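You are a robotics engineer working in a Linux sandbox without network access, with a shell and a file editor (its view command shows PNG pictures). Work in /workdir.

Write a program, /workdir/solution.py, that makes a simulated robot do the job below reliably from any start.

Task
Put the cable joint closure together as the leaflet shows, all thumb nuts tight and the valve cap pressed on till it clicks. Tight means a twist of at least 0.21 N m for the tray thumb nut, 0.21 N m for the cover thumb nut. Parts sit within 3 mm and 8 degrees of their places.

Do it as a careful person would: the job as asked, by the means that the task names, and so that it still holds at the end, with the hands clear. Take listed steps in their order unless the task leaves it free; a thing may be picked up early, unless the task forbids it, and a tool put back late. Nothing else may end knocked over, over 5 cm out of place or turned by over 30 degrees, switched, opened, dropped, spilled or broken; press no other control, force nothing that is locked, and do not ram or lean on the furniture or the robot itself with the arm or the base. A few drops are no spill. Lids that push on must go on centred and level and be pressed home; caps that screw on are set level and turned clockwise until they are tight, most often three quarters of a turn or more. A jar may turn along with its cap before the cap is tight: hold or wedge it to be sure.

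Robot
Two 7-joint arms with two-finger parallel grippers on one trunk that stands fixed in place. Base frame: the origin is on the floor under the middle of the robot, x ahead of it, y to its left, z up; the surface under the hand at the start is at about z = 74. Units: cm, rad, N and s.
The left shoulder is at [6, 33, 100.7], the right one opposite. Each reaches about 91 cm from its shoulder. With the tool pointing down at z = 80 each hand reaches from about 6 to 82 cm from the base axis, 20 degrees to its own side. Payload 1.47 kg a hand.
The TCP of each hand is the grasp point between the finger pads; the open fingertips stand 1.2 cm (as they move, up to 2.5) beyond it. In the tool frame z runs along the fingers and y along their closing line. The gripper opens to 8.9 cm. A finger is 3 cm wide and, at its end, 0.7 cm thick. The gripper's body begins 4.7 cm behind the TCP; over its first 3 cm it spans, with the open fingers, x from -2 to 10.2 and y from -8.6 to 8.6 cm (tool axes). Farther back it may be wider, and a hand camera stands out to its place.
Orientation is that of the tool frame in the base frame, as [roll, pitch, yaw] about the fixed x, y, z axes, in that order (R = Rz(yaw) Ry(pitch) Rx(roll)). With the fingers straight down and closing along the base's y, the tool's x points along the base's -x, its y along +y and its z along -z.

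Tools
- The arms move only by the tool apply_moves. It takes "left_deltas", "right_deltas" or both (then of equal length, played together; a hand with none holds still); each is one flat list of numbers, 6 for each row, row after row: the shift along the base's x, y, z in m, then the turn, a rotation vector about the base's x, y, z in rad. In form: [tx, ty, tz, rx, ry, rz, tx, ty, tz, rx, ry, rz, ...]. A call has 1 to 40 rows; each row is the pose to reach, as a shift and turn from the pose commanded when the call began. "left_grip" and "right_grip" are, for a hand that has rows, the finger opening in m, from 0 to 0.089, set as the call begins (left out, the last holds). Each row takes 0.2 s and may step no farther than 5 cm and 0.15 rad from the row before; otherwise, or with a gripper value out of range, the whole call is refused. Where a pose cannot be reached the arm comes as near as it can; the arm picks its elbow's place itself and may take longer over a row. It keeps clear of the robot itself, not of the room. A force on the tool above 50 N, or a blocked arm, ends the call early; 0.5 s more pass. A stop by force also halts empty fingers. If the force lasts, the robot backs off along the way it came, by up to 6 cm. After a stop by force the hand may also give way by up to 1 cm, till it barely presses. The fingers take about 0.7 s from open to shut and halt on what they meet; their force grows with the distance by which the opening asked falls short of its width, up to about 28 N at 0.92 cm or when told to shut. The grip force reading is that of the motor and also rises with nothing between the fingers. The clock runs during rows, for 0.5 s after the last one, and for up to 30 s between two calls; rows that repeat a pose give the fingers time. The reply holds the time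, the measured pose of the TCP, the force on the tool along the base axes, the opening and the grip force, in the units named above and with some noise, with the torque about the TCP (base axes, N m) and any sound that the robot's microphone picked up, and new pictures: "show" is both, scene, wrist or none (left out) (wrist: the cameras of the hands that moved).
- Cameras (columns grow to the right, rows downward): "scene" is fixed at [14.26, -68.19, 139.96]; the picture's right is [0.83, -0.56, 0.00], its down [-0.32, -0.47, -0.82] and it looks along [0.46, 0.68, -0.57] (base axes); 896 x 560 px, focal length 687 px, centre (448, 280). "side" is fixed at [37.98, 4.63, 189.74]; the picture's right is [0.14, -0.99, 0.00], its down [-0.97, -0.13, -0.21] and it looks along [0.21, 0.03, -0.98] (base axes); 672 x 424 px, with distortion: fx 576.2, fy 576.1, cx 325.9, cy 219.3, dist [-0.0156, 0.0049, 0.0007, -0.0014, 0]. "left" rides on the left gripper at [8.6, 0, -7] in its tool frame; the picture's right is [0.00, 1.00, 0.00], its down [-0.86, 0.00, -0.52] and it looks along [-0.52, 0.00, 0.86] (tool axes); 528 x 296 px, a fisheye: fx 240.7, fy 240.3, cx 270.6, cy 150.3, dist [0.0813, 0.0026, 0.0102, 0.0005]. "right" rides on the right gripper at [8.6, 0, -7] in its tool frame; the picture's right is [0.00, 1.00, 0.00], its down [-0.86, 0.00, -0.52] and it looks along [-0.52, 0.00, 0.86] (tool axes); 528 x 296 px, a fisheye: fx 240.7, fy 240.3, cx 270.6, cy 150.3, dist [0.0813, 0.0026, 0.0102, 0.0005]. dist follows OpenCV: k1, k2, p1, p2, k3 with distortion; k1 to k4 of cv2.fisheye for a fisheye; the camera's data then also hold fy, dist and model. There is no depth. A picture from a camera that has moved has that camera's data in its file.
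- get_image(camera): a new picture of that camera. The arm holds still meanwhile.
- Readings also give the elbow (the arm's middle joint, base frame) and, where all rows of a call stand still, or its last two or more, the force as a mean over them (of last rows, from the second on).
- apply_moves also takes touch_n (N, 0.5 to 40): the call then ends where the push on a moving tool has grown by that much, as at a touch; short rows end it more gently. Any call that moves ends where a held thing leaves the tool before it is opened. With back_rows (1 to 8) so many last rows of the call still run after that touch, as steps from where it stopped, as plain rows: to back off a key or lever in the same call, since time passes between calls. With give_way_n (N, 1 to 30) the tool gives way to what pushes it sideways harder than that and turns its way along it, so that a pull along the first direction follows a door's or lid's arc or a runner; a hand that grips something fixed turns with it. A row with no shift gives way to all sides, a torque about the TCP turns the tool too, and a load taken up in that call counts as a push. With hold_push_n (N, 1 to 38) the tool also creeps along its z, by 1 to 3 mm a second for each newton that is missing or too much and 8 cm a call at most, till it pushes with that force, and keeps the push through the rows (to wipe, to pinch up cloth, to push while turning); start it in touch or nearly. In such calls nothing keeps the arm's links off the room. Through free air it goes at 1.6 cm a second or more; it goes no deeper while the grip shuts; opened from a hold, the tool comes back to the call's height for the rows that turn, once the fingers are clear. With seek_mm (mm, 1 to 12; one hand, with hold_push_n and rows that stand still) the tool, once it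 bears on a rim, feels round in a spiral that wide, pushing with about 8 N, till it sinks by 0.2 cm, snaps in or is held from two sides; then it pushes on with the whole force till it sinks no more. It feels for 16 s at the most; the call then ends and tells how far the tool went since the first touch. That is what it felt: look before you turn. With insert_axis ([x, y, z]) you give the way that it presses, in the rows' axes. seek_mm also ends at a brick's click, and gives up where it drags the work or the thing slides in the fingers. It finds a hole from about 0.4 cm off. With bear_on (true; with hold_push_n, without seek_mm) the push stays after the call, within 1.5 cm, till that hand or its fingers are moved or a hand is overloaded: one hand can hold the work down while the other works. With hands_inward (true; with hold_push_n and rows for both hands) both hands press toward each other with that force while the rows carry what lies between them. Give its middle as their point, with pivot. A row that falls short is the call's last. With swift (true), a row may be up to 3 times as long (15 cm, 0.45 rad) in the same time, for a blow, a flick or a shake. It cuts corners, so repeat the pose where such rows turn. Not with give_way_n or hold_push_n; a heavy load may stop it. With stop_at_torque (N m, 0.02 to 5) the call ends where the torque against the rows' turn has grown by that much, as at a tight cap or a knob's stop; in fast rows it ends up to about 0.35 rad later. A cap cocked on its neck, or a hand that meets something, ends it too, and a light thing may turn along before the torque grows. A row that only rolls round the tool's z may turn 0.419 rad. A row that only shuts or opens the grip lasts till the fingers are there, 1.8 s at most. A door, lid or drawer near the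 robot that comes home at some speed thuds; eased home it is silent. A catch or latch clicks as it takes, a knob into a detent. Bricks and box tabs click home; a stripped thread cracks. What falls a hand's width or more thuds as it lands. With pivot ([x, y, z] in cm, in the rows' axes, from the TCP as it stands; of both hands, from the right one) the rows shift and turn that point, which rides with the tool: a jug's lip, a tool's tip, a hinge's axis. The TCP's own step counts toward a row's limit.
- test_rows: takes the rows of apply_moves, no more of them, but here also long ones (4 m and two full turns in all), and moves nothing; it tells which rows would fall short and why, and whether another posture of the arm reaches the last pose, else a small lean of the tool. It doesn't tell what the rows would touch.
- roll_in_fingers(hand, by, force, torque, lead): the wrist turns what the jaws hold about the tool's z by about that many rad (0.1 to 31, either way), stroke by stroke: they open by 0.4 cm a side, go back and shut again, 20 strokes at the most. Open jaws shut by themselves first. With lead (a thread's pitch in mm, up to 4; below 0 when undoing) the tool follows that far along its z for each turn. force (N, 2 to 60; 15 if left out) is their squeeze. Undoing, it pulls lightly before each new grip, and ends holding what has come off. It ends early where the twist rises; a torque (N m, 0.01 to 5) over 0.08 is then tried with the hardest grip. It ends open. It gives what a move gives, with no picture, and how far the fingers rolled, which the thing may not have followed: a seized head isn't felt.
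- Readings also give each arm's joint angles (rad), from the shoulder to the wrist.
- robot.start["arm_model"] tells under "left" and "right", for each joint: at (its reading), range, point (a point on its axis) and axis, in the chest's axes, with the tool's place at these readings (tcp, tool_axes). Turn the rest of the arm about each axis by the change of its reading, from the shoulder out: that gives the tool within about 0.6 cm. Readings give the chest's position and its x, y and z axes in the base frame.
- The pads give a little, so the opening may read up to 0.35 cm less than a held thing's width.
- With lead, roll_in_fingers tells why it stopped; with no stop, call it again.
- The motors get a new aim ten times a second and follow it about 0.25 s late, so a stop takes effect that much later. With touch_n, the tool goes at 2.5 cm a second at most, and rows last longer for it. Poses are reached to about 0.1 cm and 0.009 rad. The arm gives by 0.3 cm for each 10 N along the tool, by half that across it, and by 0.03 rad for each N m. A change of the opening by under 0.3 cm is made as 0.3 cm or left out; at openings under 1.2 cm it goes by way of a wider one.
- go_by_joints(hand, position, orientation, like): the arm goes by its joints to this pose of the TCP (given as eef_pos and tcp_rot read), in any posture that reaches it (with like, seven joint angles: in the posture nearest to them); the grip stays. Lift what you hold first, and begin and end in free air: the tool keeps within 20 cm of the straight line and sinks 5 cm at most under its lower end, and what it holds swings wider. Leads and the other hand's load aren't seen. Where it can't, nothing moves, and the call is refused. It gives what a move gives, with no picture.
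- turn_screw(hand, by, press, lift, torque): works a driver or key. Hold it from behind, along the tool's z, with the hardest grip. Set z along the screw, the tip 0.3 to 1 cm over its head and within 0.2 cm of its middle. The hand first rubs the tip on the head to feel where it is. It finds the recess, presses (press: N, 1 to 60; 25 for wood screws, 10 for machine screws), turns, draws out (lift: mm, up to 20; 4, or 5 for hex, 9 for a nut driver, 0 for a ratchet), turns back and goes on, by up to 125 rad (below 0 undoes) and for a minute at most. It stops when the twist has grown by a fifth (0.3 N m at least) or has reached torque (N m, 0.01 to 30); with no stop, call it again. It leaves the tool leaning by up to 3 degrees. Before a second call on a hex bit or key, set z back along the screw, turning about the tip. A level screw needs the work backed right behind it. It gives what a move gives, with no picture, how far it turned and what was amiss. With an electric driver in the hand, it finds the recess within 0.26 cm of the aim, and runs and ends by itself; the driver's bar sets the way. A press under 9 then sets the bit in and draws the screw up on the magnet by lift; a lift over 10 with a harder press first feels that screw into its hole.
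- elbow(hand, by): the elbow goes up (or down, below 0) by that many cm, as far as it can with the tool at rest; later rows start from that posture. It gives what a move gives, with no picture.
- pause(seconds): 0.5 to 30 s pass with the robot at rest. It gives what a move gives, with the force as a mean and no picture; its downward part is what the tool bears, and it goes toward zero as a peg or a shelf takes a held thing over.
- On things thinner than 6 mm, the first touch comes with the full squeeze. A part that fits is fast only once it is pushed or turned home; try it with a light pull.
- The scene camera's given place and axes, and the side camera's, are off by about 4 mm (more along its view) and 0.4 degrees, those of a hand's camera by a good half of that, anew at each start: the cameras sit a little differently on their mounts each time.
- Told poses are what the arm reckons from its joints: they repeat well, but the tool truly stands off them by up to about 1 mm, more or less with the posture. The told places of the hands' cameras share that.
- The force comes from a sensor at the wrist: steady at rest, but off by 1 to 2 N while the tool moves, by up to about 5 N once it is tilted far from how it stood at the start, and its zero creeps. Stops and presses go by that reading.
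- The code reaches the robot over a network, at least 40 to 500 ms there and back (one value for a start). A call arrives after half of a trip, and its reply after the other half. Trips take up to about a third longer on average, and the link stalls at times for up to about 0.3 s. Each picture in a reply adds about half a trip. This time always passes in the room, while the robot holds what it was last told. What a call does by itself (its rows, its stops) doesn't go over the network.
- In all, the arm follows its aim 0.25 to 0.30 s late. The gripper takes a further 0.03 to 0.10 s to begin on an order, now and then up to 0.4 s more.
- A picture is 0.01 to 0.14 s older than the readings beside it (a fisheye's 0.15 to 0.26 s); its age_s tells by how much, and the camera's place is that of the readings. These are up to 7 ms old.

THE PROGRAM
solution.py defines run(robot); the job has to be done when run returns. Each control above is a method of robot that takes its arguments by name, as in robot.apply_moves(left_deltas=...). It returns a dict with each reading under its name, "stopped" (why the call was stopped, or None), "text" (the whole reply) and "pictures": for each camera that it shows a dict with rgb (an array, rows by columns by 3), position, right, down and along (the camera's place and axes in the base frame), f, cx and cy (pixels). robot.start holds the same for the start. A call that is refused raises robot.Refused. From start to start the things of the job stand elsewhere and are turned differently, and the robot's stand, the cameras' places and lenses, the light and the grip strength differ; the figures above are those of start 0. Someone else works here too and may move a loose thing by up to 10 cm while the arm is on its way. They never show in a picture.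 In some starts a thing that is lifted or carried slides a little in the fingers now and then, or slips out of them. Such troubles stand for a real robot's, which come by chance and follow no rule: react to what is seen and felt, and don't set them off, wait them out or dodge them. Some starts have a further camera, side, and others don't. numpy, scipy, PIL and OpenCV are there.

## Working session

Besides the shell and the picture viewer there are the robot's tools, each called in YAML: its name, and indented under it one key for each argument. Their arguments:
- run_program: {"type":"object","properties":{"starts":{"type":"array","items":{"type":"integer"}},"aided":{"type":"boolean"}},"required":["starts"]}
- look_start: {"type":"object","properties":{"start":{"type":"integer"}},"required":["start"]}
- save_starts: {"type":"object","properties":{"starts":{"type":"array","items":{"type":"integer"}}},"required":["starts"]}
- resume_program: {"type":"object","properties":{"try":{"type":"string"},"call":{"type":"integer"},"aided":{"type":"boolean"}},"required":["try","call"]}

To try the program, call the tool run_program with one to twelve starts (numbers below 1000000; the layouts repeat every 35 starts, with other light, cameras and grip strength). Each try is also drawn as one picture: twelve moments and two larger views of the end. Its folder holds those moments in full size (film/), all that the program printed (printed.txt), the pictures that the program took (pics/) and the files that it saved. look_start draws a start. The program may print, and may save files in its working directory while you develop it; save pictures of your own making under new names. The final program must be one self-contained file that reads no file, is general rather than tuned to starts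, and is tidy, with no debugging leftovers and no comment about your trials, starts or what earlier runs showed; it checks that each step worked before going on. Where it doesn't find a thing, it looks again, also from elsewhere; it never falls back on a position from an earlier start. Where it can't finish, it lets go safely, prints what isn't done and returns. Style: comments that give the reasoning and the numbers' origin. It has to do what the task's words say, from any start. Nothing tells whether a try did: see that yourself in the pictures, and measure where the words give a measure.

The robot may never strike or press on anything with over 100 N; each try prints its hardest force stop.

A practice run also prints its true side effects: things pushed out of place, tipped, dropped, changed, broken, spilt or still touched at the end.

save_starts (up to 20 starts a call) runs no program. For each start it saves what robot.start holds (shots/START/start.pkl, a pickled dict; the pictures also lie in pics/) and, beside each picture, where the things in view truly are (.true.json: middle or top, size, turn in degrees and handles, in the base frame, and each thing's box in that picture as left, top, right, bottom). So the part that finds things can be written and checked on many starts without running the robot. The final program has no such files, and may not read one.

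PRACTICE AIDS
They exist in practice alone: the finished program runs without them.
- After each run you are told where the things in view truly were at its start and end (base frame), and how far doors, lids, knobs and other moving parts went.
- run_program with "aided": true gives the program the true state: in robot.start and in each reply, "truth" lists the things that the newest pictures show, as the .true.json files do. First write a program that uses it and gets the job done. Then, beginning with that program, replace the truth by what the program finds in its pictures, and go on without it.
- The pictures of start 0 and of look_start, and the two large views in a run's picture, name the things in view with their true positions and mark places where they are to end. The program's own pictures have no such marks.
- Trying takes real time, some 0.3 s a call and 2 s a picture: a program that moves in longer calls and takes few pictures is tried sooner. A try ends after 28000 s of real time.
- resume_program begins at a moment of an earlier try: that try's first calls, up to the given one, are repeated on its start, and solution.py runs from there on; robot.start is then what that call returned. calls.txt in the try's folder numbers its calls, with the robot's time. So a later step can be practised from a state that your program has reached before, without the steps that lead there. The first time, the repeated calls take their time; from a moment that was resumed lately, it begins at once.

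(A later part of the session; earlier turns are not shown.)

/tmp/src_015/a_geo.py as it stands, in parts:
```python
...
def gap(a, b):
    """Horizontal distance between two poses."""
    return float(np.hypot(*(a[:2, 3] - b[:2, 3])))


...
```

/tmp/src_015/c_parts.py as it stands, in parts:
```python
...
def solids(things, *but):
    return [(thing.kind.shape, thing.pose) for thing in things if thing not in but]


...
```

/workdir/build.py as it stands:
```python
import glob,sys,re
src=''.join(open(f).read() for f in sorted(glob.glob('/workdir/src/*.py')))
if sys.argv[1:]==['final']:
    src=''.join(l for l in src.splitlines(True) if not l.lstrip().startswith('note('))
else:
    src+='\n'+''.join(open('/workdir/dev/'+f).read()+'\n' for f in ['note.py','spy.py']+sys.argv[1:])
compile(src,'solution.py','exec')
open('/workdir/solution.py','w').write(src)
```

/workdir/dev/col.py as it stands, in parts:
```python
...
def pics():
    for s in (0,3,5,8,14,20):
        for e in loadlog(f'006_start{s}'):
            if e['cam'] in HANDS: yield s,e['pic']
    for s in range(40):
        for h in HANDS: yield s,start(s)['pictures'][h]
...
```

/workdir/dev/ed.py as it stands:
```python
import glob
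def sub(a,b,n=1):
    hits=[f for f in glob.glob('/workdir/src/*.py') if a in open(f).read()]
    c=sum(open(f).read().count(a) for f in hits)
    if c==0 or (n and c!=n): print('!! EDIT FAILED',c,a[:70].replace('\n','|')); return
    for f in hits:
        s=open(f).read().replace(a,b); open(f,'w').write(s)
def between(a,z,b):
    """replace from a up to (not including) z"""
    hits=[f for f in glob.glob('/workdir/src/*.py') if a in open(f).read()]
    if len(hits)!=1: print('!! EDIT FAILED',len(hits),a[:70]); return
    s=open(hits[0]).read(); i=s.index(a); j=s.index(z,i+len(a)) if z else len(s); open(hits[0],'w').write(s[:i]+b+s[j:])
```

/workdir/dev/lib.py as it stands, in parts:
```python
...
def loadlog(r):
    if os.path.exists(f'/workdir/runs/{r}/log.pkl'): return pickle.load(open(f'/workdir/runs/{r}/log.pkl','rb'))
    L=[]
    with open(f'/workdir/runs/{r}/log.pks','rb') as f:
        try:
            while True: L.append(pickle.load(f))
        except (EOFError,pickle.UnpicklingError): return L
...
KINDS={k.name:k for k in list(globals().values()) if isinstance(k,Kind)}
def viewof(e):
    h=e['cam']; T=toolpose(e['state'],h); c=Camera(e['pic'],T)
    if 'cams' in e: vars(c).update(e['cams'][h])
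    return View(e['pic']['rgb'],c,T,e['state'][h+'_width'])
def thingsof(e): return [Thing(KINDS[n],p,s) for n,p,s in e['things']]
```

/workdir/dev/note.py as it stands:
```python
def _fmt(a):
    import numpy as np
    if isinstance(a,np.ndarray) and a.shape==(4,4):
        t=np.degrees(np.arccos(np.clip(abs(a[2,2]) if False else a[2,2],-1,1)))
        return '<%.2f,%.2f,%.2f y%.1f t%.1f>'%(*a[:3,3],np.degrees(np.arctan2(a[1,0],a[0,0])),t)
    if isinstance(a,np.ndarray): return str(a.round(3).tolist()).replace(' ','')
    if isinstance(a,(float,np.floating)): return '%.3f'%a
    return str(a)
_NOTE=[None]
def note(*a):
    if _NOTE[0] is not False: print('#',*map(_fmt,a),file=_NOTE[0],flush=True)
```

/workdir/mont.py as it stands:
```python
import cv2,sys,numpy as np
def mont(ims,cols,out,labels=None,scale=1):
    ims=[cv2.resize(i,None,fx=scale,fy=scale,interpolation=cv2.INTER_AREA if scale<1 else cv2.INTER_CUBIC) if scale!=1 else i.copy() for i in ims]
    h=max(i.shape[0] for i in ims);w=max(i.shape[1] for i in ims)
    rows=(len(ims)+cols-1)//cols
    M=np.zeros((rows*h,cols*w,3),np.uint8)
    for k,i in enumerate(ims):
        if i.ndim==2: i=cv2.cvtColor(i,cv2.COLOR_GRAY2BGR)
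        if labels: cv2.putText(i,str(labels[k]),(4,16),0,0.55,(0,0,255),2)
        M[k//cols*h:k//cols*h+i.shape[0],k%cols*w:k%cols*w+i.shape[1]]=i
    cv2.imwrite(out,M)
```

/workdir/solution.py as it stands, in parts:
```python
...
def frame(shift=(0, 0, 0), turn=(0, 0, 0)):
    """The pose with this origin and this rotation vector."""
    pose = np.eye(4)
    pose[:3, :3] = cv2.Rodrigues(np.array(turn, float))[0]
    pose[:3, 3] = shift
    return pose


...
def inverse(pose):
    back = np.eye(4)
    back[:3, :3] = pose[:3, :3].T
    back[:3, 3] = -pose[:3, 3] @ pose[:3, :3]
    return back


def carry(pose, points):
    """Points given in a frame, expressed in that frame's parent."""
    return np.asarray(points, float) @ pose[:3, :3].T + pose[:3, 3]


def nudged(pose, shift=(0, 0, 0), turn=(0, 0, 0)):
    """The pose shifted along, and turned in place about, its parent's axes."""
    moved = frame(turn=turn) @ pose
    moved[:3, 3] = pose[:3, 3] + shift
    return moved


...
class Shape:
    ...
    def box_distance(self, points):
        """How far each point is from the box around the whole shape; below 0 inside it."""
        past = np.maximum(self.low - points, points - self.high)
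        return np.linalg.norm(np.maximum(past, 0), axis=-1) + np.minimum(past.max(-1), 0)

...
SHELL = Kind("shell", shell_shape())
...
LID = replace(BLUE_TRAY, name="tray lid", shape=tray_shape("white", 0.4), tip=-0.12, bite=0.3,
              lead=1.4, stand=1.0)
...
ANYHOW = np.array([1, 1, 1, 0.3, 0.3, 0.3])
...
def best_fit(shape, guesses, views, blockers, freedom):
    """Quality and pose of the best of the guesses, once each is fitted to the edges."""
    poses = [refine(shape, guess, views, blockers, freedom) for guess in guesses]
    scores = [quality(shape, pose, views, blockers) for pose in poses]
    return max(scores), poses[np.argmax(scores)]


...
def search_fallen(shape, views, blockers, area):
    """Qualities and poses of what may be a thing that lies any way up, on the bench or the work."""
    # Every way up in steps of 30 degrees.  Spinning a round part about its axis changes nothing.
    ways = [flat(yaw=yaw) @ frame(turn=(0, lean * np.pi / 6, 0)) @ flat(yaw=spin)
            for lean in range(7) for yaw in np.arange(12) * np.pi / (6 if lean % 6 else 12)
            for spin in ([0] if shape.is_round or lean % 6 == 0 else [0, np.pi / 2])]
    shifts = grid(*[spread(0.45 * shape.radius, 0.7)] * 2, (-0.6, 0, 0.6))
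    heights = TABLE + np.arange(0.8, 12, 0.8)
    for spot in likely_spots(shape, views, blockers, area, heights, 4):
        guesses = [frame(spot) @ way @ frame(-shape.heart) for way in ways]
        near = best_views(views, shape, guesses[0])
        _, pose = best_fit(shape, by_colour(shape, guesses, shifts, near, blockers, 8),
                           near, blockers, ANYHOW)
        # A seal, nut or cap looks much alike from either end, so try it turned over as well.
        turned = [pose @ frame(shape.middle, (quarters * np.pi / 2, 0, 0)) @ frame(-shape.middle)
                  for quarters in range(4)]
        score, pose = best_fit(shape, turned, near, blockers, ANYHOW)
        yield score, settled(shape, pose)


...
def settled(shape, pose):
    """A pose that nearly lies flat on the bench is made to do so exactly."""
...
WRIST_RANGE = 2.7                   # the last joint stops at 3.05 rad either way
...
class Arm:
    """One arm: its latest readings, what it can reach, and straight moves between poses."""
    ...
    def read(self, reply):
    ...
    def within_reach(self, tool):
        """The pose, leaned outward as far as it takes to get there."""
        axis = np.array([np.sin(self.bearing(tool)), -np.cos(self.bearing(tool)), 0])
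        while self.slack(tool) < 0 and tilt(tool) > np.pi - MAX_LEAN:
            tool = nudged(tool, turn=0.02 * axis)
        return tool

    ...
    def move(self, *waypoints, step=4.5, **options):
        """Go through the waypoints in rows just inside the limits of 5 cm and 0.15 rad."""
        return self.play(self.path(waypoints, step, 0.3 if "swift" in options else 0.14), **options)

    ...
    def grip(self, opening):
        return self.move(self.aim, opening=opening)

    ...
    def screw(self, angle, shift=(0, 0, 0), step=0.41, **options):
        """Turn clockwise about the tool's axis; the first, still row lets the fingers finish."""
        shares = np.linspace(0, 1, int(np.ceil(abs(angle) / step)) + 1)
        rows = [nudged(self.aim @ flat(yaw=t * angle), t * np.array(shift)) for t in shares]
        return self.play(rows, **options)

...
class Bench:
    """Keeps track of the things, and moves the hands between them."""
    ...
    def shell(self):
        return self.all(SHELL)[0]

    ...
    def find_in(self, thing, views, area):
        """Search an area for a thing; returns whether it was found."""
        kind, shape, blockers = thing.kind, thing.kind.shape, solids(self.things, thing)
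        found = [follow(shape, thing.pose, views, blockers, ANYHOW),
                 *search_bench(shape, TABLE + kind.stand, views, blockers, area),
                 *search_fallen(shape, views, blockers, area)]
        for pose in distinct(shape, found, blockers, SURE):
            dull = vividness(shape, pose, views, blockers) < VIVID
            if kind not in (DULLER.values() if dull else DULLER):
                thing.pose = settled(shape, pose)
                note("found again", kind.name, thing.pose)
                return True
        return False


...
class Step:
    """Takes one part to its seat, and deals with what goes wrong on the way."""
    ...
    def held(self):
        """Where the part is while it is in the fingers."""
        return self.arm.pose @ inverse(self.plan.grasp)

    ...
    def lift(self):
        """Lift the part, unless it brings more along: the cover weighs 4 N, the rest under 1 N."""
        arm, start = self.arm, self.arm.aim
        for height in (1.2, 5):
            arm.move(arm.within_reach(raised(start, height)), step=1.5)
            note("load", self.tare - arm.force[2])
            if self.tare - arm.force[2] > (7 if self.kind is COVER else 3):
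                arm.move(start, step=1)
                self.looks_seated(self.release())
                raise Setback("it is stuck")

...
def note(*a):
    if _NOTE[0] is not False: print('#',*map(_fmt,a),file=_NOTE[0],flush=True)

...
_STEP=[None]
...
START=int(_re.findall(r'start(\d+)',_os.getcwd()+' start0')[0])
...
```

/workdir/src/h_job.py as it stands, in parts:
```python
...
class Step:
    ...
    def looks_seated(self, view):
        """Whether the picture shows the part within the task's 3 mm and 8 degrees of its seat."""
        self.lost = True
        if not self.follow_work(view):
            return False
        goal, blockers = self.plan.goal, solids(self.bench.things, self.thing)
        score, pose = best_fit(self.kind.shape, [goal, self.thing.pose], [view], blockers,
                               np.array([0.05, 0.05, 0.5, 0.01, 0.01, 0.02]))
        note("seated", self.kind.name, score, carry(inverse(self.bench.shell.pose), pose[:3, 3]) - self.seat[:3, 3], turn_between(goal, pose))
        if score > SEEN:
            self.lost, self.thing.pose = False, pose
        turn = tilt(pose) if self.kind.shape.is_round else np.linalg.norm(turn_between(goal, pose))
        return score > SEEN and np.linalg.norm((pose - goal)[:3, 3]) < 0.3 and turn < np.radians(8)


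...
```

```bash
cd /workdir; python3 - <<'E'
exec(open('/workdir/dev/ed.py').read())
sub('''        turned = [pose @ frame(shape.middle, (quarters * np.pi / 2, 0, 0)) @ frame(-shape.middle)
                  for quarters in range(4)]
        score, pose = best_fit(shape, turned, near, blockers, ANYHOW)
        yield score, settled(shape, pose)
''','''        turned = [rolled(shape, pose, quarters) for quarters in range(4)]
        score, pose = best_fit(shape, turned, near, blockers, ANYHOW)
        yield score, settled(shape, pose)


def rolled(shape, pose, quarters):
    """The pose after so many quarter turns about the thing's own x."""
    return pose @ frame(shape.middle, (quarters * np.pi / 2, 0, 0)) @ frame(-shape.middle)
''')
sub('''                thing.pose = settled(shape, pose)
                note("found again"''','''                # The lid is a plain plate: whichever face is up is its top.
                thing.pose = settled(shape, rolled(shape, pose, 2 * (kind is LID and pose[2, 2] < 0)))
                note("found again"''')
sub('''        """Lift the part, unless it brings more along: the cover weighs 4 N, the rest under 1 N."""
        arm, start = self.arm, self.arm.aim
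        for height in (1.2, 5):''','''        """Lift the part, unless it brings more along: the cover weighs 4 N, the rest under 1 N."""
        arm, start = self.arm, self.arm.aim
        on_work = SHELL.shape.box_distance(carry(inverse(self.bench.shell.pose), self.held[:3, 3])) < 2
        for height in (1.2, 4) if on_work else (4,):''')
E
cat > dev/drop.py <<'E'
# practice only: let every part fall once somewhere on its way, to exercise the recovery
_rng=np.random.default_rng(START)
_play=Arm.play
def _pl(self,rows,opening=None,anchored=False,**o):
    st=_STEP[0]
    if self.holding and o.get('swift') and st is not None and st.plan.fits and not getattr(st,'dropped',0):
        st.dropped=1
        rows=rows[:int(_rng.integers(1,len(rows)))]
        lean=_rng.uniform(0,0.2 if st.kind.shape.radius>5 else 0.6); a=_rng.uniform(0,6.28)
        _play(self,rows,swift=True)
        self.move(self.within_reach(nudged(self.aim,turn=(lean*np.cos(a),lean*np.sin(a),0))))
        note('SETBACK DROP',st.held)
        self.grip(st.plan.width+1.2); self.grip(0)
        raise Slipped
    return _play(self,rows,opening,anchored,**o)
Arm.play=_pl
def _tight(self):
    self.arm.screw(self.arm.wound+WRIST_RANGE,step=0.3,hold_push_n=4); return True
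Step.tighten=_tight
_seated=Step.looks_seated
Step.looks_seated=lambda self,view: _seated(self,view) or bool(self.kind.twist and not self.lost and np.linalg.norm((self.thing.pose-self.target)[:3,3])<0.8)
_again=Bench.find_again
class _GiveUp(Exception): pass
def _fa(self,thing):
    try: _again(self,thing)
    except Setback as s:
        if 'nowhere' in str(s): raise _GiveUp(str(s))
        raise
Bench.find_again=_fa
_steprun=Step.run
def _sr(self):
    try: _steprun(self); note('SETBACK RESULT ok',self.kind.name)
    except (_GiveUp,Setback) as s: note('SETBACK RESULT FAILED',self.kind.name,s)
Step.run=_sr
_print=print
def print(*a,**k):
    if 'file' in k: _print(*a,**k)
E
python3 build.py drop.py; grep -c . solution.py
```

```text
1566
```

```bash
cd /workdir; python3 - <<'E'
exec(open('/workdir/dev/ed.py').read())
sub('''        score, pose = best_fit(self.kind.shape, [goal, self.thing.pose], [view], blockers,
                               np.array([0.05, 0.05, 0.5, 0.01, 0.01, 0.02]))
''','''        # One view tells little about depth, but in its seat the part is free only in height.
        in_seat, as_left = (best_fit(self.kind.shape, [guess], [view], blockers,
                                     np.array([0.05, 0.05, 0.5, 0.01, 0.01, 0.02]))
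                            for guess in (goal, self.thing.pose))
        score, pose = as_left if as_left[0] > in_seat[0] + 0.1 else in_seat
''')
E
python3 - <<'E'
exec(open('/workdir/dev/lib.py').read()); _NOTE[0]=False
for r,calls in (('015_start222',(48,90)),('015_start211',(79,80,81)),('015_start213',(78,79,80))):
    for e in loadlog(r):
        if e['call'] in calls and not e['holding']:
            v=viewof(e); k=KINDS[e['kind']]; T=thingsof(e)
            th=min([t for t in T if t.kind is k and t.seat is None],key=lambda t:gap(t.pose,e['goal']))
            for g in (e['goal'],th.pose):
                s,p=best_fit(k.shape,[g],[v],solids(T,th),np.array([0.05, 0.05, 0.5, 0.01, 0.01, 0.02]))
                print(r,e['call'],k.name,round(s,3),(p-e['goal'])[:3,3])
E
python3 build.py drop.py
```

```text
015_start222 48 cable seal 0.71 [ 0.018 -0.047 -0.05 ]
015_start222 48 cable seal 0.75 [ 0.307 -0.086  0.288]
015_start222 90 blanking seal 0.782 [ 0.019  0.017 -0.102]
015_start222 90 blanking seal 0.782 [0.303 0.039 0.292]
015_start211 79 blanking seal 0.804 [0.046 0.039 0.124]
015_start211 79 blanking seal 0.827 [0.136 0.05  0.286]
015_start211 80 blanking seal 0.759 [0.001 0.005 0.019]
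015_start211 80 blanking seal 0.765 [0.182 0.029 0.334]
015_start211 81 blanking seal 0.705 [ 0.01   0.006 -0.02 ]
015_start211 81 blanking seal 0.71 [0.212 0.028 0.188]
015_start213 79 blanking seal 0.795 [ 0.016  0.061 -0.08 ]
015_start213 79 blanking seal 0.797 [0.291 0.077 0.261]
015_start213 80 blanking seal 0.809 [ 0.015 -0.003 -0.133]
015_start213 80 blanking seal 0.782 [0.239 0.01  0.26 ]
```

run_program:
  starts: [212,214,215,216]
  aided: true

```text
start 212: the program ran to its end; ended at 4953 s after 1824 calls; force stops 1, the hardest at 50 N; side effects: none; picture: runs/016_start212/film.png
truly, at the start (base frame, cm): closure shell middle [55.9, -4.4, 77.7], turned -90.0 degrees; cable seal middle [57.8, 18.3, 75.7], turned -178.0 degrees; blanking seal middle [70.0, 9.0, 75.7], turned 157.0 degrees; blanking seal middle [64.9, 13.0, 75.7], turned -105.0 degrees; cable seal middle [33.3, 5.3, 75.7], turned 145.0 degrees; desiccant cartridge middle [62.4, -27.4, 76.3], turned -69.0 degrees; earth link middle [68.4, -18.6, 76.0], turned 153.0 degrees; splice tray middle [53.5, -37.7, 74.5], turned 25.0 degrees; splice tray middle [70.5, -34.0, 74.5], turned -2.0 degrees; splice tray middle [39.3, -48.1, 74.5], turned -109.0 degrees; splice tray middle [49.4, -25.6, 74.5], turned 13.0 degrees; tray lid middle [79.5, -43.1, 75.2], turned -8.0 degrees; closure cover middle [64.0, 30.8, 76.1], turned -6.0 degrees; tray thumb nut middle [72.5, -9.0, 74.8], turned -163.0 degrees; cover thumb nut middle [40.1, -5.9, 74.8], turned 162.0 degrees; cover thumb nut middle [67.9, 2.4, 74.8], turned 78.0 degrees
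truly, at the end (base frame, cm): closure shell middle [55.8, -4.3, 77.7], turned -89.0 degrees; cable seal middle [38.9, 20.9, 75.6], turned -120.0 degrees; blanking seal middle [67.7, 1.6, 75.7], turned 150.0 degrees; blanking seal middle [34.6, 8.5, 75.7], turned -60.0 degrees; cable seal middle [56.1, -15.2, 76.5], turned 113.0 degrees; desiccant cartridge middle [64.5, -22.8, 75.0], turned -105.0 degrees; earth link middle [63.1, -47.1, 76.0], turned 60.0 degrees; splice tray middle [55.8, -4.4, 75.7], turned 91.0 degrees; splice tray middle [53.2, -4.6, 77.1], turned 91.0 degrees; splice tray middle [45.1, -45.5, 74.5], turned 30.0 degrees; splice tray middle [43.6, -29.0, 74.5], turned 30.0 degrees; tray lid middle [64.6, -35.0, 74.2], turned 30.0 degrees; closure cover middle [58.5, 28.0, 76.1], turned -30.0 degrees; tray thumb nut middle [40.6, -15.5, 74.8], turned 170.0 degrees; cover thumb nut middle [49.0, 4.6, 80.6], turned 121.0 degrees; cover thumb nut middle [66.7, -1.4, 74.8], turned 82.0 degrees

start 214: the program ran to its end; ended at 4425 s after 1373 calls; force stops 14, the hardest at 66 N; side effects: none; picture: runs/016_start214/film.png
truly, at the start (base frame, cm): closure shell middle [56.0, 6.0, 77.7], turned -90.0 degrees; cable seal middle [71.9, 12.2, 75.7], turned 153.0 degrees; blanking seal middle [68.3, 5.1, 75.7], turned -11.0 degrees; blanking seal middle [31.7, -2.1, 75.7], turned 156.0 degrees; cable seal middle [42.2, 14.1, 75.7], turned -23.0 degrees; desiccant cartridge middle [63.9, -23.9, 76.3], turned 36.0 degrees; earth link middle [68.1, -12.6, 76.0], turned -35.0 degrees; splice tray middle [53.5, -24.0, 74.5], turned 2.0 degrees; splice tray middle [75.4, -23.6, 74.5], turned 172.0 degrees; splice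 tray middle [44.8, -36.0, 74.5], turned -116.0 degrees; splice tray middle [56.7, -13.7, 74.5], turned -1.0 degrees; tray lid middle [63.2, -36.9, 75.2], turned 4.0 degrees; closure cover middle [61.4, 35.3, 76.1], turned 5.0 degrees; tray thumb nut middle [83.6, 33.3, 74.8], turned -178.0 degrees; cover thumb nut middle [41.5, 0.7, 74.8], turned 141.0 degrees; cover thumb nut middle [73.3, -1.5, 74.8], turned -58.0 degrees
truly, at the end (base frame, cm): closure shell middle [61.0, 1.7, 77.7], turned -106.0 degrees; cable seal middle [56.1, -4.4, 76.5], turned 76.0 degrees; blanking seal middle [58.0, -9.0, 76.5], turned 79.0 degrees; blanking seal middle [55.2, -10.3, 79.7], turned -106.0 degrees; cable seal middle [45.0, 3.9, 75.0], turned -140.0 degrees; desiccant cartridge middle [60.5, 8.6, 75.8], turned -56.0 degrees; earth link middle [57.4, -13.5, 75.6], turned -97.0 degrees; splice tray middle [61.0, 1.7, 77.7], turned 74.0 degrees; splice tray middle [65.7, 2.8, 77.5], turned -106.0 degrees; splice tray middle [29.9, -8.0, 74.5], turned -90.0 degrees; splice tray middle [56.1, -16.2, 74.5], turned -7.0 degrees; tray lid middle [40.5, -25.9, 74.2], turned 30.0 degrees; closure cover middle [64.5, 38.0, 76.1], turned -30.0 degrees; tray thumb nut middle [43.6, 49.0, 74.8], turned -146.0 degrees; cover thumb nut middle [60.6, 11.3, 76.2], turned -17.0 degrees; cover thumb nut middle [39.1, 11.5, 74.8], turned -82.0 degrees

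start 215: the program ran to its end; ended at 2877 s after 1070 calls; force stops 0; side effects: none; picture: runs/016_start215/film.png
truly, at the start (base frame, cm): closure shell middle [56.8, 14.3, 77.7], turned -91.0 degrees; cable seal middle [67.6, 41.0, 75.7], turned -142.0 degrees; blanking seal middle [38.8, 16.0, 75.7], turned 157.0 degrees; blanking seal middle [69.1, 15.2, 75.7], turned 46.0 degrees; cable seal middle [77.8, 28.5, 75.7], turned -170.0 degrees; desiccant cartridge middle [86.7, -33.5, 76.3], turned 108.0 degrees; earth link middle [67.9, -13.2, 76.0], turned -56.0 degrees; splice tray middle [39.0, 4.5, 74.5], turned -74.0 degrees; splice tray middle [59.5, -38.1, 74.5], turned -165.0 degrees; splice tray middle [54.6, -28.1, 74.5], turned -6.0 degrees; splice tray middle [31.5, -16.4, 74.5], turned -7.0 degrees; tray lid middle [71.8, -26.0, 75.2], turned 10.0 degrees; closure cover middle [42.6, 44.6, 76.1], turned -167.0 degrees; tray thumb nut middle [85.0, 38.5, 74.8], turned 64.0 degrees; cover thumb nut middle [41.7, 22.2, 74.8], turned -114.0 degrees; cover thumb nut middle [31.6, 22.7, 74.8], turned -47.0 degrees
truly, at the end (base frame, cm): closure shell middle [57.8, 14.2, 77.7], turned -96.0 degrees; cable seal middle [56.3, 25.8, 77.5], turned -96.0 degrees; blanking seal middle [61.4, 27.0, 78.1], turned -96.0 degrees; blanking seal middle [70.9, 17.4, 75.0], turned 104.0 degrees; cable seal middle [66.2, 20.3, 75.0], turned -27.0 degrees; desiccant cartridge middle [55.7, 21.4, 75.8], turned -176.0 degrees; earth link middle [56.8, 4.4, 76.8], turned 85.0 degrees; splice tray middle [55.1, 12.0, 77.3], turned -98.0 degrees; splice tray middle [34.6, -0.4, 74.5], turned -90.0 degrees; splice tray middle [51.0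, -15.4, 74.5], turned 60.0 degrees; splice tray middle [33.1, -19.8, 74.5], turned 60.0 degrees; tray lid middle [42.1, -32.0, 74.2], turned 30.0 degrees; closure cover middle [39.1, 44.5, 76.1], turned 150.0 degrees; tray thumb nut middle [67.6, 43.0, 74.8], turned 60.0 degrees; cover thumb nut middle [63.5, 4.6, 81.8], turned -38.0 degrees; cover thumb nut middle [52.2, 23.8, 81.8], turned 144.0 degrees

start 216: the program ran to its end; ended at 4240 s after 1455 calls; force stops 6, the hardest at 50 N; side effects: none; picture: runs/016_start216/film.png
truly, at the start (base frame, cm): closure shell middle [56.0, 6.0, 77.7], turned -90.0 degrees; cable seal middle [68.0, 15.4, 75.7], turned -28.0 degrees; blanking seal middle [68.0, 9.5, 75.7], turned 177.0 degrees; blanking seal middle [57.2, 25.1, 75.7], turned 56.0 degrees; cable seal middle [52.3, 30.2, 75.7], turned -171.0 degrees; desiccant cartridge middle [76.4, -30.8, 76.3], turned -80.0 degrees; earth link middle [69.6, -11.2, 76.0], turned -147.0 degrees; splice tray middle [42.4, -20.8, 74.5], turned 1.0 degrees; splice tray middle [63.3, -22.3, 74.5], turned -17.0 degrees; splice tray middle [44.8, -40.2, 74.5], turned 5.0 degrees; splice tray middle [38.5, -7.4, 74.5], turned -68.0 degrees; tray lid middle [62.5, -34.8, 75.2], turned -7.0 degrees; closure cover middle [70.7, 41.7, 76.1], turned 4.0 degrees; tray thumb nut middle [68.7, 23.4, 74.8], turned -139.0 degrees; cover thumb nut middle [42.4, 8.1, 74.8], turned 84.0 degrees; cover thumb nut middle [33.9, 6.8, 74.8], turned 167.0 degrees
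truly, at the end (base frame, cm): closure shell middle [63.5, 5.2, 77.7], turned -81.0 degrees; cable seal middle [70.4, 15.9, 75.7], turned 7.0 degrees; blanking seal middle [62.9, -3.1, 76.4], turned -93.0 degrees; blanking seal middle [62.9, 12.8, 77.2], turned -111.0 degrees; cable seal middle [59.7, 15.3, 76.9], turned -20.0 degrees; desiccant cartridge middle [46.6, 28.0, 76.3], turned 11.0 degrees; earth link middle [30.9, -16.1, 75.7], turned 171.0 degrees; splice tray middle [53.7, 7.6, 74.5], turned 91.0 degrees; splice tray middle [41.9, -26.0, 74.5], turned 60.0 degrees; splice tray middle [58.4, -18.5, 74.5], turned 60.0 degrees; splice tray middle [30.0, -17.0, 74.5], turned -120.0 degrees; tray lid middle [42.1, 47.5, 74.2], turned -30.0 degrees; closure cover middle [64.5, 41.4, 76.1], turned -30.0 degrees; tray thumb nut middle [66.3, 22.7, 74.8], turned 170.0 degrees; cover thumb nut middle [58.5, -4.7, 80.6], turned 6.0 degrees; cover thumb nut middle [55.6, 13.0, 81.8], turned -176.0 degrees
```

```bash
cd /workdir; cat > dr.py <<'E'
import sys,re,itertools
# one line per step of a drop test
AB={'it is not where it was':'moved','the fingers did not close on it':'noclose','it has slid in the fingers':'slid','it did not go in':'noin','it is not home yet':'nothome','it slipped out of the fingers':'slip','no hand can get at it':'nohand','it is nowhere to be seen':'unseen','something lies where it was to be stood':'occupied','it is stuck':'stuck'}
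for r in sys.argv[1:]:
    print('==',r); ev=[]; n=0
    for l in open(f'/workdir/runs/{r}/trace.txt'):
        m=re.match(r'(\d+) t=',l)
        if m: n=m[1]
        P=re.search(r'<([-\d.]+),([-\d.]+),([-\d.]+) y([-\d.]+) t([-\d.]+)>',l)
        ps=P and '<%.0f,%.0f,%.1f t%.0f>'%tuple(float(P[i]) for i in(1,2,3,5))
        if l.startswith('# SETBACK DROP'): ev.append(f'DROP@{n}')
        elif l.startswith('# SETBACK RESULT'):
            ev=[k+(f'x{c}' if (c:=len(list(g)))>1 else '') for k,g in itertools.groupby(ev)]
            print(l[17:].split(' the ')[0].strip()[:34],'|',' '.join(ev).replace(' slip','',1)[:int(__import__('os').environ.get('W',230))]); ev=[]
        elif l.startswith('# SETBACK'): ev.append(next((v for k,v in AB.items() if k in l),l.strip()[-28:]))
        elif l.startswith('# found again'): ev.append(ps)
        elif l.startswith('# PLAN') and ' False ' in l: ev.append(f'stage@{n}')
E
python3 dr.py 016_start212 016_start215
```

```text
== 016_start212
FAILED blanking seal | DROP@27 <48,-64,75.8 t89> stage@53 eal the right arm fell short <49,-65,76.6 t119> stage@61 moved <49,-65,76.7 t123> stage@66 moved <50,-65,77.7 t131> stage@72 moved <49,-65,76.5 t119> stage@79 moved <50,-65,77.2 t131> stage@84 mo
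FAILED cable seal | DROP@116 <40,20,75.6 t90> stage@122 seal the left arm fell short <40,20,75.6 t90> stage@131 seal the left arm fell short <40,20,75.6 t90> stage@142 seal the left arm fell short <40,20,75.6 t90> stage@152 seal the left arm fell sho
FAILED cable seal it is nowhere to | DROP@218
FAILED blanking seal | stage@244 stage@255 stage@266 stage@276 stage@285 stage@294 stage@303 stage@312 stage@321 stage@330
FAILED cartridge | DROP@347 <62,-22,75.0 t90> stage@352 dge the right arm fell short <62,-22,75.0 t90> stage@357 dge the right arm fell short <62,-22,75.0 t90> stage@362 dge the right arm fell short stage@365 dge the right arm fell short stage@369 d
FAILED earth link | stage@389 stage@399 stage@408 stage@417 stage@426 stage@435 stage@444 stage@453 stage@462 stage@471
ok blue tray | DROP@487 <53,-39,74.0 t0>
FAILED orange tray it is nowhere t | DROP@511
FAILED green tray | stage@537 stage@547 stage@556 stage@565 stage@574 stage@583 stage@592 stage@601 stage@610 stage@619
FAILED brown tray | stage@628 stage@637 stage@646 stage@655 stage@664 stage@675 stage@684 stage@693 stage@702 stage@711
FAILED tray lid | stage@720 stage@729 stage@738 stage@747 stage@756 stage@765 stage@774 stage@783 stage@792 stage@801
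FAILED tray thumb nut | stage@810 stage@819 stage@830 stage@840 stage@849 stage@858 stage@867 stage@876 stage@885 stage@894
FAILED cover | stage@903 stage@913 stage@922 stage@931 stage@940 stage@949 stage@958 stage@967 stage@976 stage@985
FAILED cover thumb nut | DROP@1002 <32,-3,73.5 t9> nothome stage@1019 noclose <67,-1,74.0 t0> noclose <50,3,83.7 t55> moved <66,-1,74.0 t0> noclose <50,4,84.4 t87> stage@1071 moved <67,-1,74.4 t30> noclose <67,-1,74.0 t0> noclose <50,3,83.9 t55> moved
FAILED cover thumb nut | moved <67,-1,74.0 t0> noclose <67,-1,74.0 t0> noclose <67,-1,74.0 t0> noclose <67,-1,74.0 t0> noclose <67,-1,74.0 t0> noclose <67,-1,74.0 t0> noclose <67,-1,74.0 t0> noclose <67,-1,74.0 t0> noclose <67,-1,74.0 t0> noclose
FAILED cover thumb nut | noclose <67,-1,74.0 t0> noclose <67,-1,74.0 t0> noclose <67,-1,74.0 t0> noclose <67,-1,74.0 t0> noclose <67,-1,74.0 t0> noclose <67,-1,74.0 t0> noclose <67,-1,74.0 t0> noclose <67,-1,74.0 t0> noclose <67,-1,74.0 t0> the right hand
FAILED cover thumb nut it is nowhe | DROP@1663 <71,5,73.4 t2> nothome stage@1702 noclose
FAILED valve cap | stage@1732 stage@1742 stage@1751 stage@1760 stage@1769 stage@1778 stage@1787 stage@1796 stage@1805 stage@1814
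== 016_start215
ok blanking seal | DROP@25 <59,27,76.3 t1>
FAILED cable seal it is nowhere to | DROP@45 <69,10,85.9 t150> stage@50 moved <55,26,76.0 t22> noclose <55,26,75.9 t22> stage@85 moved
FAILED cable seal it is nowhere to | DROP@120
FAILED blanking seal | DROP@155 <71,16,75.0 t90> stage@161 noclose <71,16,75.0 t90> stage@168 noclose <71,16,75.0 t90> stage@175 moved <71,16,75.0 t90> stage@179 noclose <71,16,75.0 t90> stage@186 moved <71,16,75.0 t90> stage@191 noclose <71,16,75.0 t90
FAILED cartridge it is nowhere to  | stage@210 DROP@229 <71,34,71.7 t29> moved
ok earth link | DROP@264 <53,-11,75.2 t106> nohand <53,-11,74.7 t90> stage@273
FAILED blue tray it is nowhere to  | DROP@303
FAILED orange tray | stage@329 stage@339 stage@348 stage@357 stage@366 stage@375 stage@384 stage@393 stage@402 stage@411
FAILED green tray | stage@420 stage@429 stage@438 stage@447 stage@456 stage@465 stage@474 stage@483 stage@492 stage@501
FAILED brown tray | stage@510 stage@519 stage@528 stage@537 stage@546 stage@555 stage@564 stage@573 stage@582 stage@591
FAILED tray lid | stage@600 stage@609 stage@618 stage@627 stage@636 stage@645 stage@654 stage@663 stage@672 stage@681
FAILED tray thumb nut | stage@690 stage@701 stage@710 stage@719 stage@728 stage@737 stage@746 stage@755 stage@764 stage@773
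FAILED cover | stage@782 stage@791 stage@800 stage@809 stage@818 stage@827 stage@836 stage@845 stage@854 stage@863
ok cover thumb nut | DROP@879 <52,23,80.1 t33> stage@884
ok cover thumb nut | DROP@913 <46,19,74.0 t0>
ok cover thumb nut | DROP@942 <42,4,74.0 t0>
FAILED cover thumb nut it is nowhe | stage@958 moved
FAILED valve cap | stage@983 moved <75,-20,74.8 t90> stage@988 stage@997 stage@1006 stage@1015 stage@1024 stage@1033 stage@1042 stage@1051 stage@1060
```

```bash
cd /workdir; cat tr.sh; python3 - <<'E'
import pickle
e=pickle.load(open('/workdir/runs/016_start212/log.pks','rb'))
m=e['state']['arm_model']
for h in m:
    print(h); 
    for k,v in (m[h].items() if isinstance(m[h],dict) else []): print(' ',k,v)
print(e['state']['truth'][1])
E
./tr.sh 016_start212 122 128 330 | grep -v "pic \|cand"; ./tr.sh 016_start212 352 355 330 | grep -v "pic \|cand"
```

```text
#!/bin/bash
# tr.sh RUN FROM TO : calls and notes
awk -v a=$2 -v b=$3 '/^[0-9]+ t=/{n=$1} n>=a&&n<=b' /workdir/runs/$1/trace.txt | grep -v '   cand' | sed -e 's/swift=True //' -e 's/stopped in row/row/' | tr '\n' '\r' | sed 's/\r    pic \([0-9]*\) [a-z]*/ P\1/g' | tr '\r' '\n' | cut -c1-${4:-230}
left
  at [1.06605, -0.41172, -0.38973, 2.05216, -0.15289, 1.47428, -2.42025]
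  range [[-3.05433, 3.05433], [-2.02458, 2.05949], [-3.05433, 3.05433], [-0.05236, 3.15905], [-3.05433, 3.05433], [-1.65806, 3.10669], [-3.05433, 3.05433]]
  point [[6.0, 33.0, 0.0], [6.0, 33.0, 0.0], [0.33, 43.26, 26.85], [4.23, 40.33, 28.8], [31.17, 18.23, 33.12], [31.17, 18.23, 33.12], [36.88, 13.21, 23.42]]
  axis [[0.0, 0.0, -1.0], [0.8753, 0.4837, 0.0], [0.1935, -0.3503, -0.9164], [0.6413, 0.7521, -0.152], [-0.7477, 0.657, 0.0962], [0.66, 0.7513, -0.0004], [0.0001, 0.0005, 1.0]]
  slides [False, False, False, False, False, False, False]
  tcp [36.88, 13.21, 8.44]
  tool_axes [[-1.0, -0.0005, 0.0001], [-0.0005, 1.0, -0.0005], [-0.0001, -0.0005, -1.0]]
right
  at [1.45491, -0.31067, -0.88453, 2.07136, -0.24941, 1.27915, -2.47278]
  range [[-3.05433, 3.05433], [-2.02458, 2.05949], [-3.05433, 3.05433], [-0.05236, 3.15905], [-3.05433, 3.05433], [-1.65806, 3.10669], [-3.05433, 3.05433]]
  point [[6.0, -33.0, 0.0], [6.0, -33.0, 0.0], [4.96, -41.9, 27.9], [9.36, -39.22, 28.91], [38.01, -19.08, 26.28], [38.01, -19.08, 26.28], [43.98, -14.37, 16.58]]
  axis [[0.0, 0.0, 1.0], [-0.9933, 0.1156, 0.0], [-0.0353, -0.3037, 0.9521], [-0.5443, 0.8049, 0.2365], [0.7523, 0.5931, -0.287], [-0.6191, 0.7853, 0.0], [0.0005, 0.0004, -1.0]]
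  slides [False, False, False, False, False, False, False]
  tcp [43.99, -14.36, 1.6]
  tool_axes [[-1.0, 0.0011, -0.0005], [0.0011, 1.0, 0.0004], [0.0005, 0.0004, -1.0]]
{'name': 'cable seal', 'centre': [57.8, 18.3, 75.7], 'size': [2.0, 3.2, 3.3], 'yaw': -178.0, 'tilt': 0, 'foot_top_z': [74.0, 77.3]}
122 t=415.0 left_grip=0.089 left=7x[10.0,8.0,-0.01,0.0,0.0,-0.0] -> p=[51.6,20.74,89.95] F=[0.2,-0.3,0.3] Tz=0.04 w=8.88 g=0.0 q=[1.1,-0.2,-0.9,2.5,-0.7,0.4,0.8] P85
# found again cable seal <40.26,20.14,75.57 y-118.9 t90.0>
# PLAN cable seal 5.149 left False 0.700 <40.26,20.14,75.57 y-118.9 t90.0> <37.32,21.76,77.12 y-28.9 t120.0> <45.05,19.00,77.35 y-0.0 t150.0>
123 t=423.8 left_grip=0.034 left=9x[-21.84,5.28,-7.79,-0.15,-0.58,-0.49] -> p=[34.66,24.75,89.22] F=[-0.1,0.0,0.3] Tz=0.03 w=3.36 g=0.0 q=[0.5,-0.9,-1.0,3.1,-2.5,0.0,1.6] !! left hand out of reach, approached as far as the arm can: row 5 (row 5: the arm would meet the robot's body; short by 5.1 cm and 0.175 rad) P86
124 t=425.2 left=3x[0.0,0.0,10.78,0.0,0.0,-0.0] -> p=[34.68,24.66,99.97] F=[0.4,-0.1,0.5] Tz=0.01 w=3.36 g=0.1 q=[-0.1,-0.8,-0.2,2.8,-2.3,-0.6,1.9]
125 t=429.3 go_by_joints hand=left position=[52.12, 19.72, 100.0] orientation=[3.14, 0.0, -0.28] like=[0.28, 0.0, 0.0, 1.6, 0.0, 1.5, 0.0] -> p=[52.12,19.69,99.96] F=[0.0,-0.2,0.4] Tz=0.02 w=3.36 g=0.1 q=[0.3,0.0,-0.0,1.9,0.0,1.2,-0.0]
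126 t=433.4 left_grip=0.034 left=15x[-22.38,6.26,-17.84,-0.4,-0.97,-0.2] -> p=[35.71,24.26,91.98] F=[0.1,-0.1,0.5] Tz=0.03 w=3.36 g=0.1 q=[0.8,-1.7,-1.3,3.2,-1.5,0.9,0.5] !! left hand out of reach, approached as far as the arm can: row 9 (row 9: joint 4 at its end (1 is at the shoulder); short by 1.7 cm and 0.07 rad) P87
# SETBACK cable seal the left arm fell short
127 t=434.6 elbow hand=left by=30 -> p=[35.77,24.36,91.95] F=[0.2,-0.5,0.4] Tz=0.05 w=3.36 g=0.1 q=[0.8,-1.6,-1.2,3.2,-1.5,0.9,0.5] !! left hand out of reach, approached as far as the arm can: row 1
128 t=437.2 left_grip=0.089 left=7x[4.45,-12.24,-2.06,0.12,0.3,0.45] -> p=[40.25,12.06,89.89] F=[0.3,-0.4,0.7] Tz=0.04 w=8.84 g=0.2 q=[1.9,-0.8,-1.1,2.6,-1.3,1.1,1.6] P88
352 t=1007.9 right_grip=0.089 right=7x[10.0,8.01,0.01,-0.0,0.0,0.0] -> p=[60.77,-13.65,89.87] F=[-0.5,-0.5,-0.2] Tz=0.03 w=8.88 g=0.0 q=[0.7,0.2,-0.4,2.1,-0.2,0.4,0.6] P193
# found again cartridge <62.25,-22.23,75.00 y-105.2 t90.0>
# PLAN cartridge 6.912 right False 0.700 <62.25,-22.23,75.00 y-105.2 t90.0> <66.30,-23.62,77.36 y-9.0 t148.3> <38.17,-15.95,78.27 y15.0 t120.0>
353 t=1015.0 right_grip=0.034 right=8x[9.97,-12.81,-4.03,0.33,0.73,-0.1] -> p=[70.69,-26.5,85.86] F=[-0.5,-0.2,-0.2] Tz=-0.02 w=3.36 g=0.1 q=[0.0,1.1,-0.1,0.7,0.4,1.7,0.1] P194
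# track cartridge 0.863 <62.27,-22.28,75.00 y-105.0 t90.0> [0.019,-0.044,0.0]
354 t=1016.3 right=5x[-2.96,1.93,-5.78,-0.02,0.22,0.0] -> p=[69.11,-25.48,82.96] F=[-0.8,-0.2,-0.1] Tz=-0.04 w=3.36 g=0.1 q=[0.0,1.3,-0.0,0.5,0.3,1.8,0.2] !! right hand out of reach, approached as far as the arm can: row 2 (row 2: the arm is stretched; short by 1.1 cm and 0.035 rad) P195
# SETBACK cartridge the right arm fell short
355 t=1019.1 right_grip=0.089 right=9x[-8.3,-4.59,6.95,-0.32,-0.83,0.13] -> p=[60.81,-30.04,89.93] F=[-0.3,-0.1,-0.2] Tz=0.01 w=8.84 g=0.0 q=[0.2,0.1,-0.2,2.3,-0.0,0.3,0.1] P196
```

```bash
cd /workdir; df -h . | tail -1; du -sh runs; ls -la runs/016_start212/log.pks; python3 - <<'E'
import pickle,re,os,glob
os.makedirs('cases',exist_ok=True)
open('dev/cases.py','w').write('''import pickle,re,os,sys
def extract(r):
    """the survey's pictures and the three pictures of each look_around"""
    lines=open(f'/workdir/runs/{r}/trace.txt').read().split('\\n'); want={}; pics=[]; drop=None; survey=None; n=0
    for l in lines:
        if (m:=re.match(r'(\\d+) t=',l)): n=int(m[1])
        if l.startswith('    pic'):
            pics.append(int(l.split()[1]))
            if drop is not None and len(pics)-drop[0]==3: want[drop[1]]=pics[-3:]; drop=None
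        if l.startswith('# PLAN') and survey is None: survey=pics[:]
        if l.startswith('# SETBACK DROP'): drop=(len(pics),n)
    need=set(survey)|{i for v in want.values() for i in v}; E={}
    with open(f'/workdir/runs/{r}/log.pks','rb') as f:
        for i in range(max(need)+1):
            e=pickle.load(f)
            if i in need: E[i]=e
    pickle.dump(dict(survey=[E[i] for i in survey if E[i]['cam'] in('left','right')],cases={k:[E[i] for i in v] for k,v in want.items()}),open(f'/workdir/cases/{r}.pkl','wb'))
    print(r,len(want))
for r in sys.argv[1:]: extract(r)
''')
E
python3 dev/cases.py 016_start212 016_start214 016_start215 016_start216; W=150 python3 dr.py 016_start214 016_start216 | grep DROP; ./tr.sh 016_start215 161 166 260
```

```text
/dev/vda        252G  6.1G   76G   8% /
4.3G	runs
-rw-r--r-- 1 agent agent 503572365 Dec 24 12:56 runs/016_start212/log.pks
016_start212 8
016_start214 11
016_start215 10
016_start216 8
ok blanking seal | DROP@26 <27,11,75.0 t90> stage@33
FAILED cable seal | DROP@61 <44,3,75.0 t90> stage@67  the left hand met something <44,3,75.0 t90> stage@72  the left hand met something <44,3,75.0 t90> stage@81  the left
FAILED cable seal it is nowhere to | DROP@129 <49,-9,79.8 t163> stage@136 moved
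FAILED blanking seal | DROP@170 <57,-8,77.8 t88> stage@176 moved <55,-8,74.9 t1> noclose <55,-8,74.9 t0>  the left hand met something <56,16,76.4 t1> stage@218 noclose <56,1
FAILED cartridge it is nowhere to  | DROP@300 <53,12,76.0 t91> stage@306 moved <61,12,76.4 t98> nohand <61,12,76.1 t92> stage@314  the left hand met something <42,19,78.0 t34> moved <27,5
FAILED earth link it is nowhere to | DROP@378
FAILED blue tray | DROP@412 <54,-17,74.9 t15> nothomex6 noclose <61,4,77.2 t11> nothome noclose
FAILED orange tray it is nowhere t | DROP@505
FAILED cover thumb nut it is nowhe | DROP@963 <60,13,77.0 t129> stage@969  the left hand met something <60,13,76.3 t91> stage@974  the left hand met something <61,12,76.2 t90> stage@979 m
ok cover thumb nut | DROP@1024 <56,7,79.8 t4>  shell is nowhere to be seenx5 nothome
ok cover thumb nut | DROP@1171 <41,20,74.0 t0>
FAILED blanking seal | DROP@26 <55,14,77.7 t100> nohand <55,14,77.7 t99> stage@34 seal the left arm fell short <55,14,77.6 t99> stage@39 seal the left arm fell short <55,14,
FAILED cable seal it is nowhere to | DROP@85
FAILED earth link | DROP@427 <39,-7,78.4 t115> stage@432 moved <38,-7,76.0 t64> stage@439 noclose <38,-7,75.4 t86> stage@450 noclose <38,-8,75.7 t92> stage@460 noclose <3
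FAILED blue tray it is nowhere to  | DROP@518
ok cover thumb nut | DROP@1076 <44,10,74.0 t0>
FAILED cover thumb nut | DROP@1206 <37,-3,73.5 t2> nothomex9
FAILED cover thumb nut | DROP@1293 <66,18,75.4 t35> stage@1299 moved <56,13,81.0 t2> stage@1324 stuck stage@1334 stuck stage@1342 stuck stage@1350 moved <64,16,74.9 t2> noclos
FAILED valve cap it is nowhere to  | DROP@1392 <73,-14,74.0 t0> nothomex2 <56,1,81.9 t93> stage@1423 moved <53,8,82.8 t68> stage@1428 moved
161 t=464.3 left_grip=0.089 left=7x[10.01,8.0,0.0,0.0,-0.0,0.0] -> p=[66.55,22.15,89.77] F=[0.0,-1.2,0.9] Tz=0.04 w=8.88 g=0.1 q=[0.7,0.4,-0.5,2.0,0.2,0.4,0.1] P102
# found again blanking seal <71.42,15.86,75.00 y-17.8 t90.0>
# PLAN blanking seal 18.019 left False 0.300 <71.42,15.86,75.00 y-17.8 t90.0> <70.60,18.48,77.00 y107.5 t150.0> <64.27,44.00,76.75 y-30.0 t120.0>
162 t=476.9 left_grip=0.0375 left=13x[2.54,1.11,-4.1,-0.9,0.66,1.71] -> p=[69.06,23.26,85.69] F=[-0.1,-1.2,0.6] Tz=-0.04 w=3.81 g=0.1 q=[0.4,0.6,-0.5,1.6,1.0,1.0,1.3] P103
# track blanking seal 0.796 <71.37,15.72,75.00 y-18.0 t90.0> [-0.052,-0.146,0.0]
163 t=478.8 left=5x[0.99,-3.39,-5.9,-0.0,0.0,-0.0] -> p=[70.1,19.81,79.75] F=[0.0,-1.1,0.7] Tz=-0.05 w=3.81 g=0.0 q=[0.4,0.8,-0.4,1.6,1.0,0.9,1.3] P104
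# track blanking seal 0.845 <71.42,15.69,75.00 y-17.8 t90.0> [0.054,-0.03,0.0]
# track blanking seal 0.839 <71.41,15.75,75.03 y44.5 t90.0> [-0.017,0.068,0.029]
164 t=480.3 touch_n=4 left=7x[0.49,-1.48,-2.73,0.0,-0.0,0.01] -> p=[70.2,19.54,79.16] F=[0.4,-1.4,1.5] Tz=-0.05 w=3.81 g=0.1 q=[0.4,0.8,-0.4,1.6,1.0,0.9,1.3] !! row 3 (left hand): touch
165 t=481.5 left=2x[-0.85,2.64,4.8,0.0,-0.0,0.01] -> p=[69.32,22.23,83.94] F=[0.3,-1.1,0.8] Tz=-0.05 w=3.81 g=0.1 q=[0.4,0.7,-0.4,1.6,1.0,1.0,1.3]
# SETBACK blanking seal the fingers did not close on it
166 t=484.8 left_grip=0.089 left=13x[0.52,-14.39,5.8,0.91,-0.66,-1.71] -> p=[69.87,7.82,89.72] F=[0.1,-0.9,0.9] Tz=0.03 w=8.88 g=0.1 q=[0.8,0.6,-0.5,1.7,0.2,0.5,0.3] P105
```

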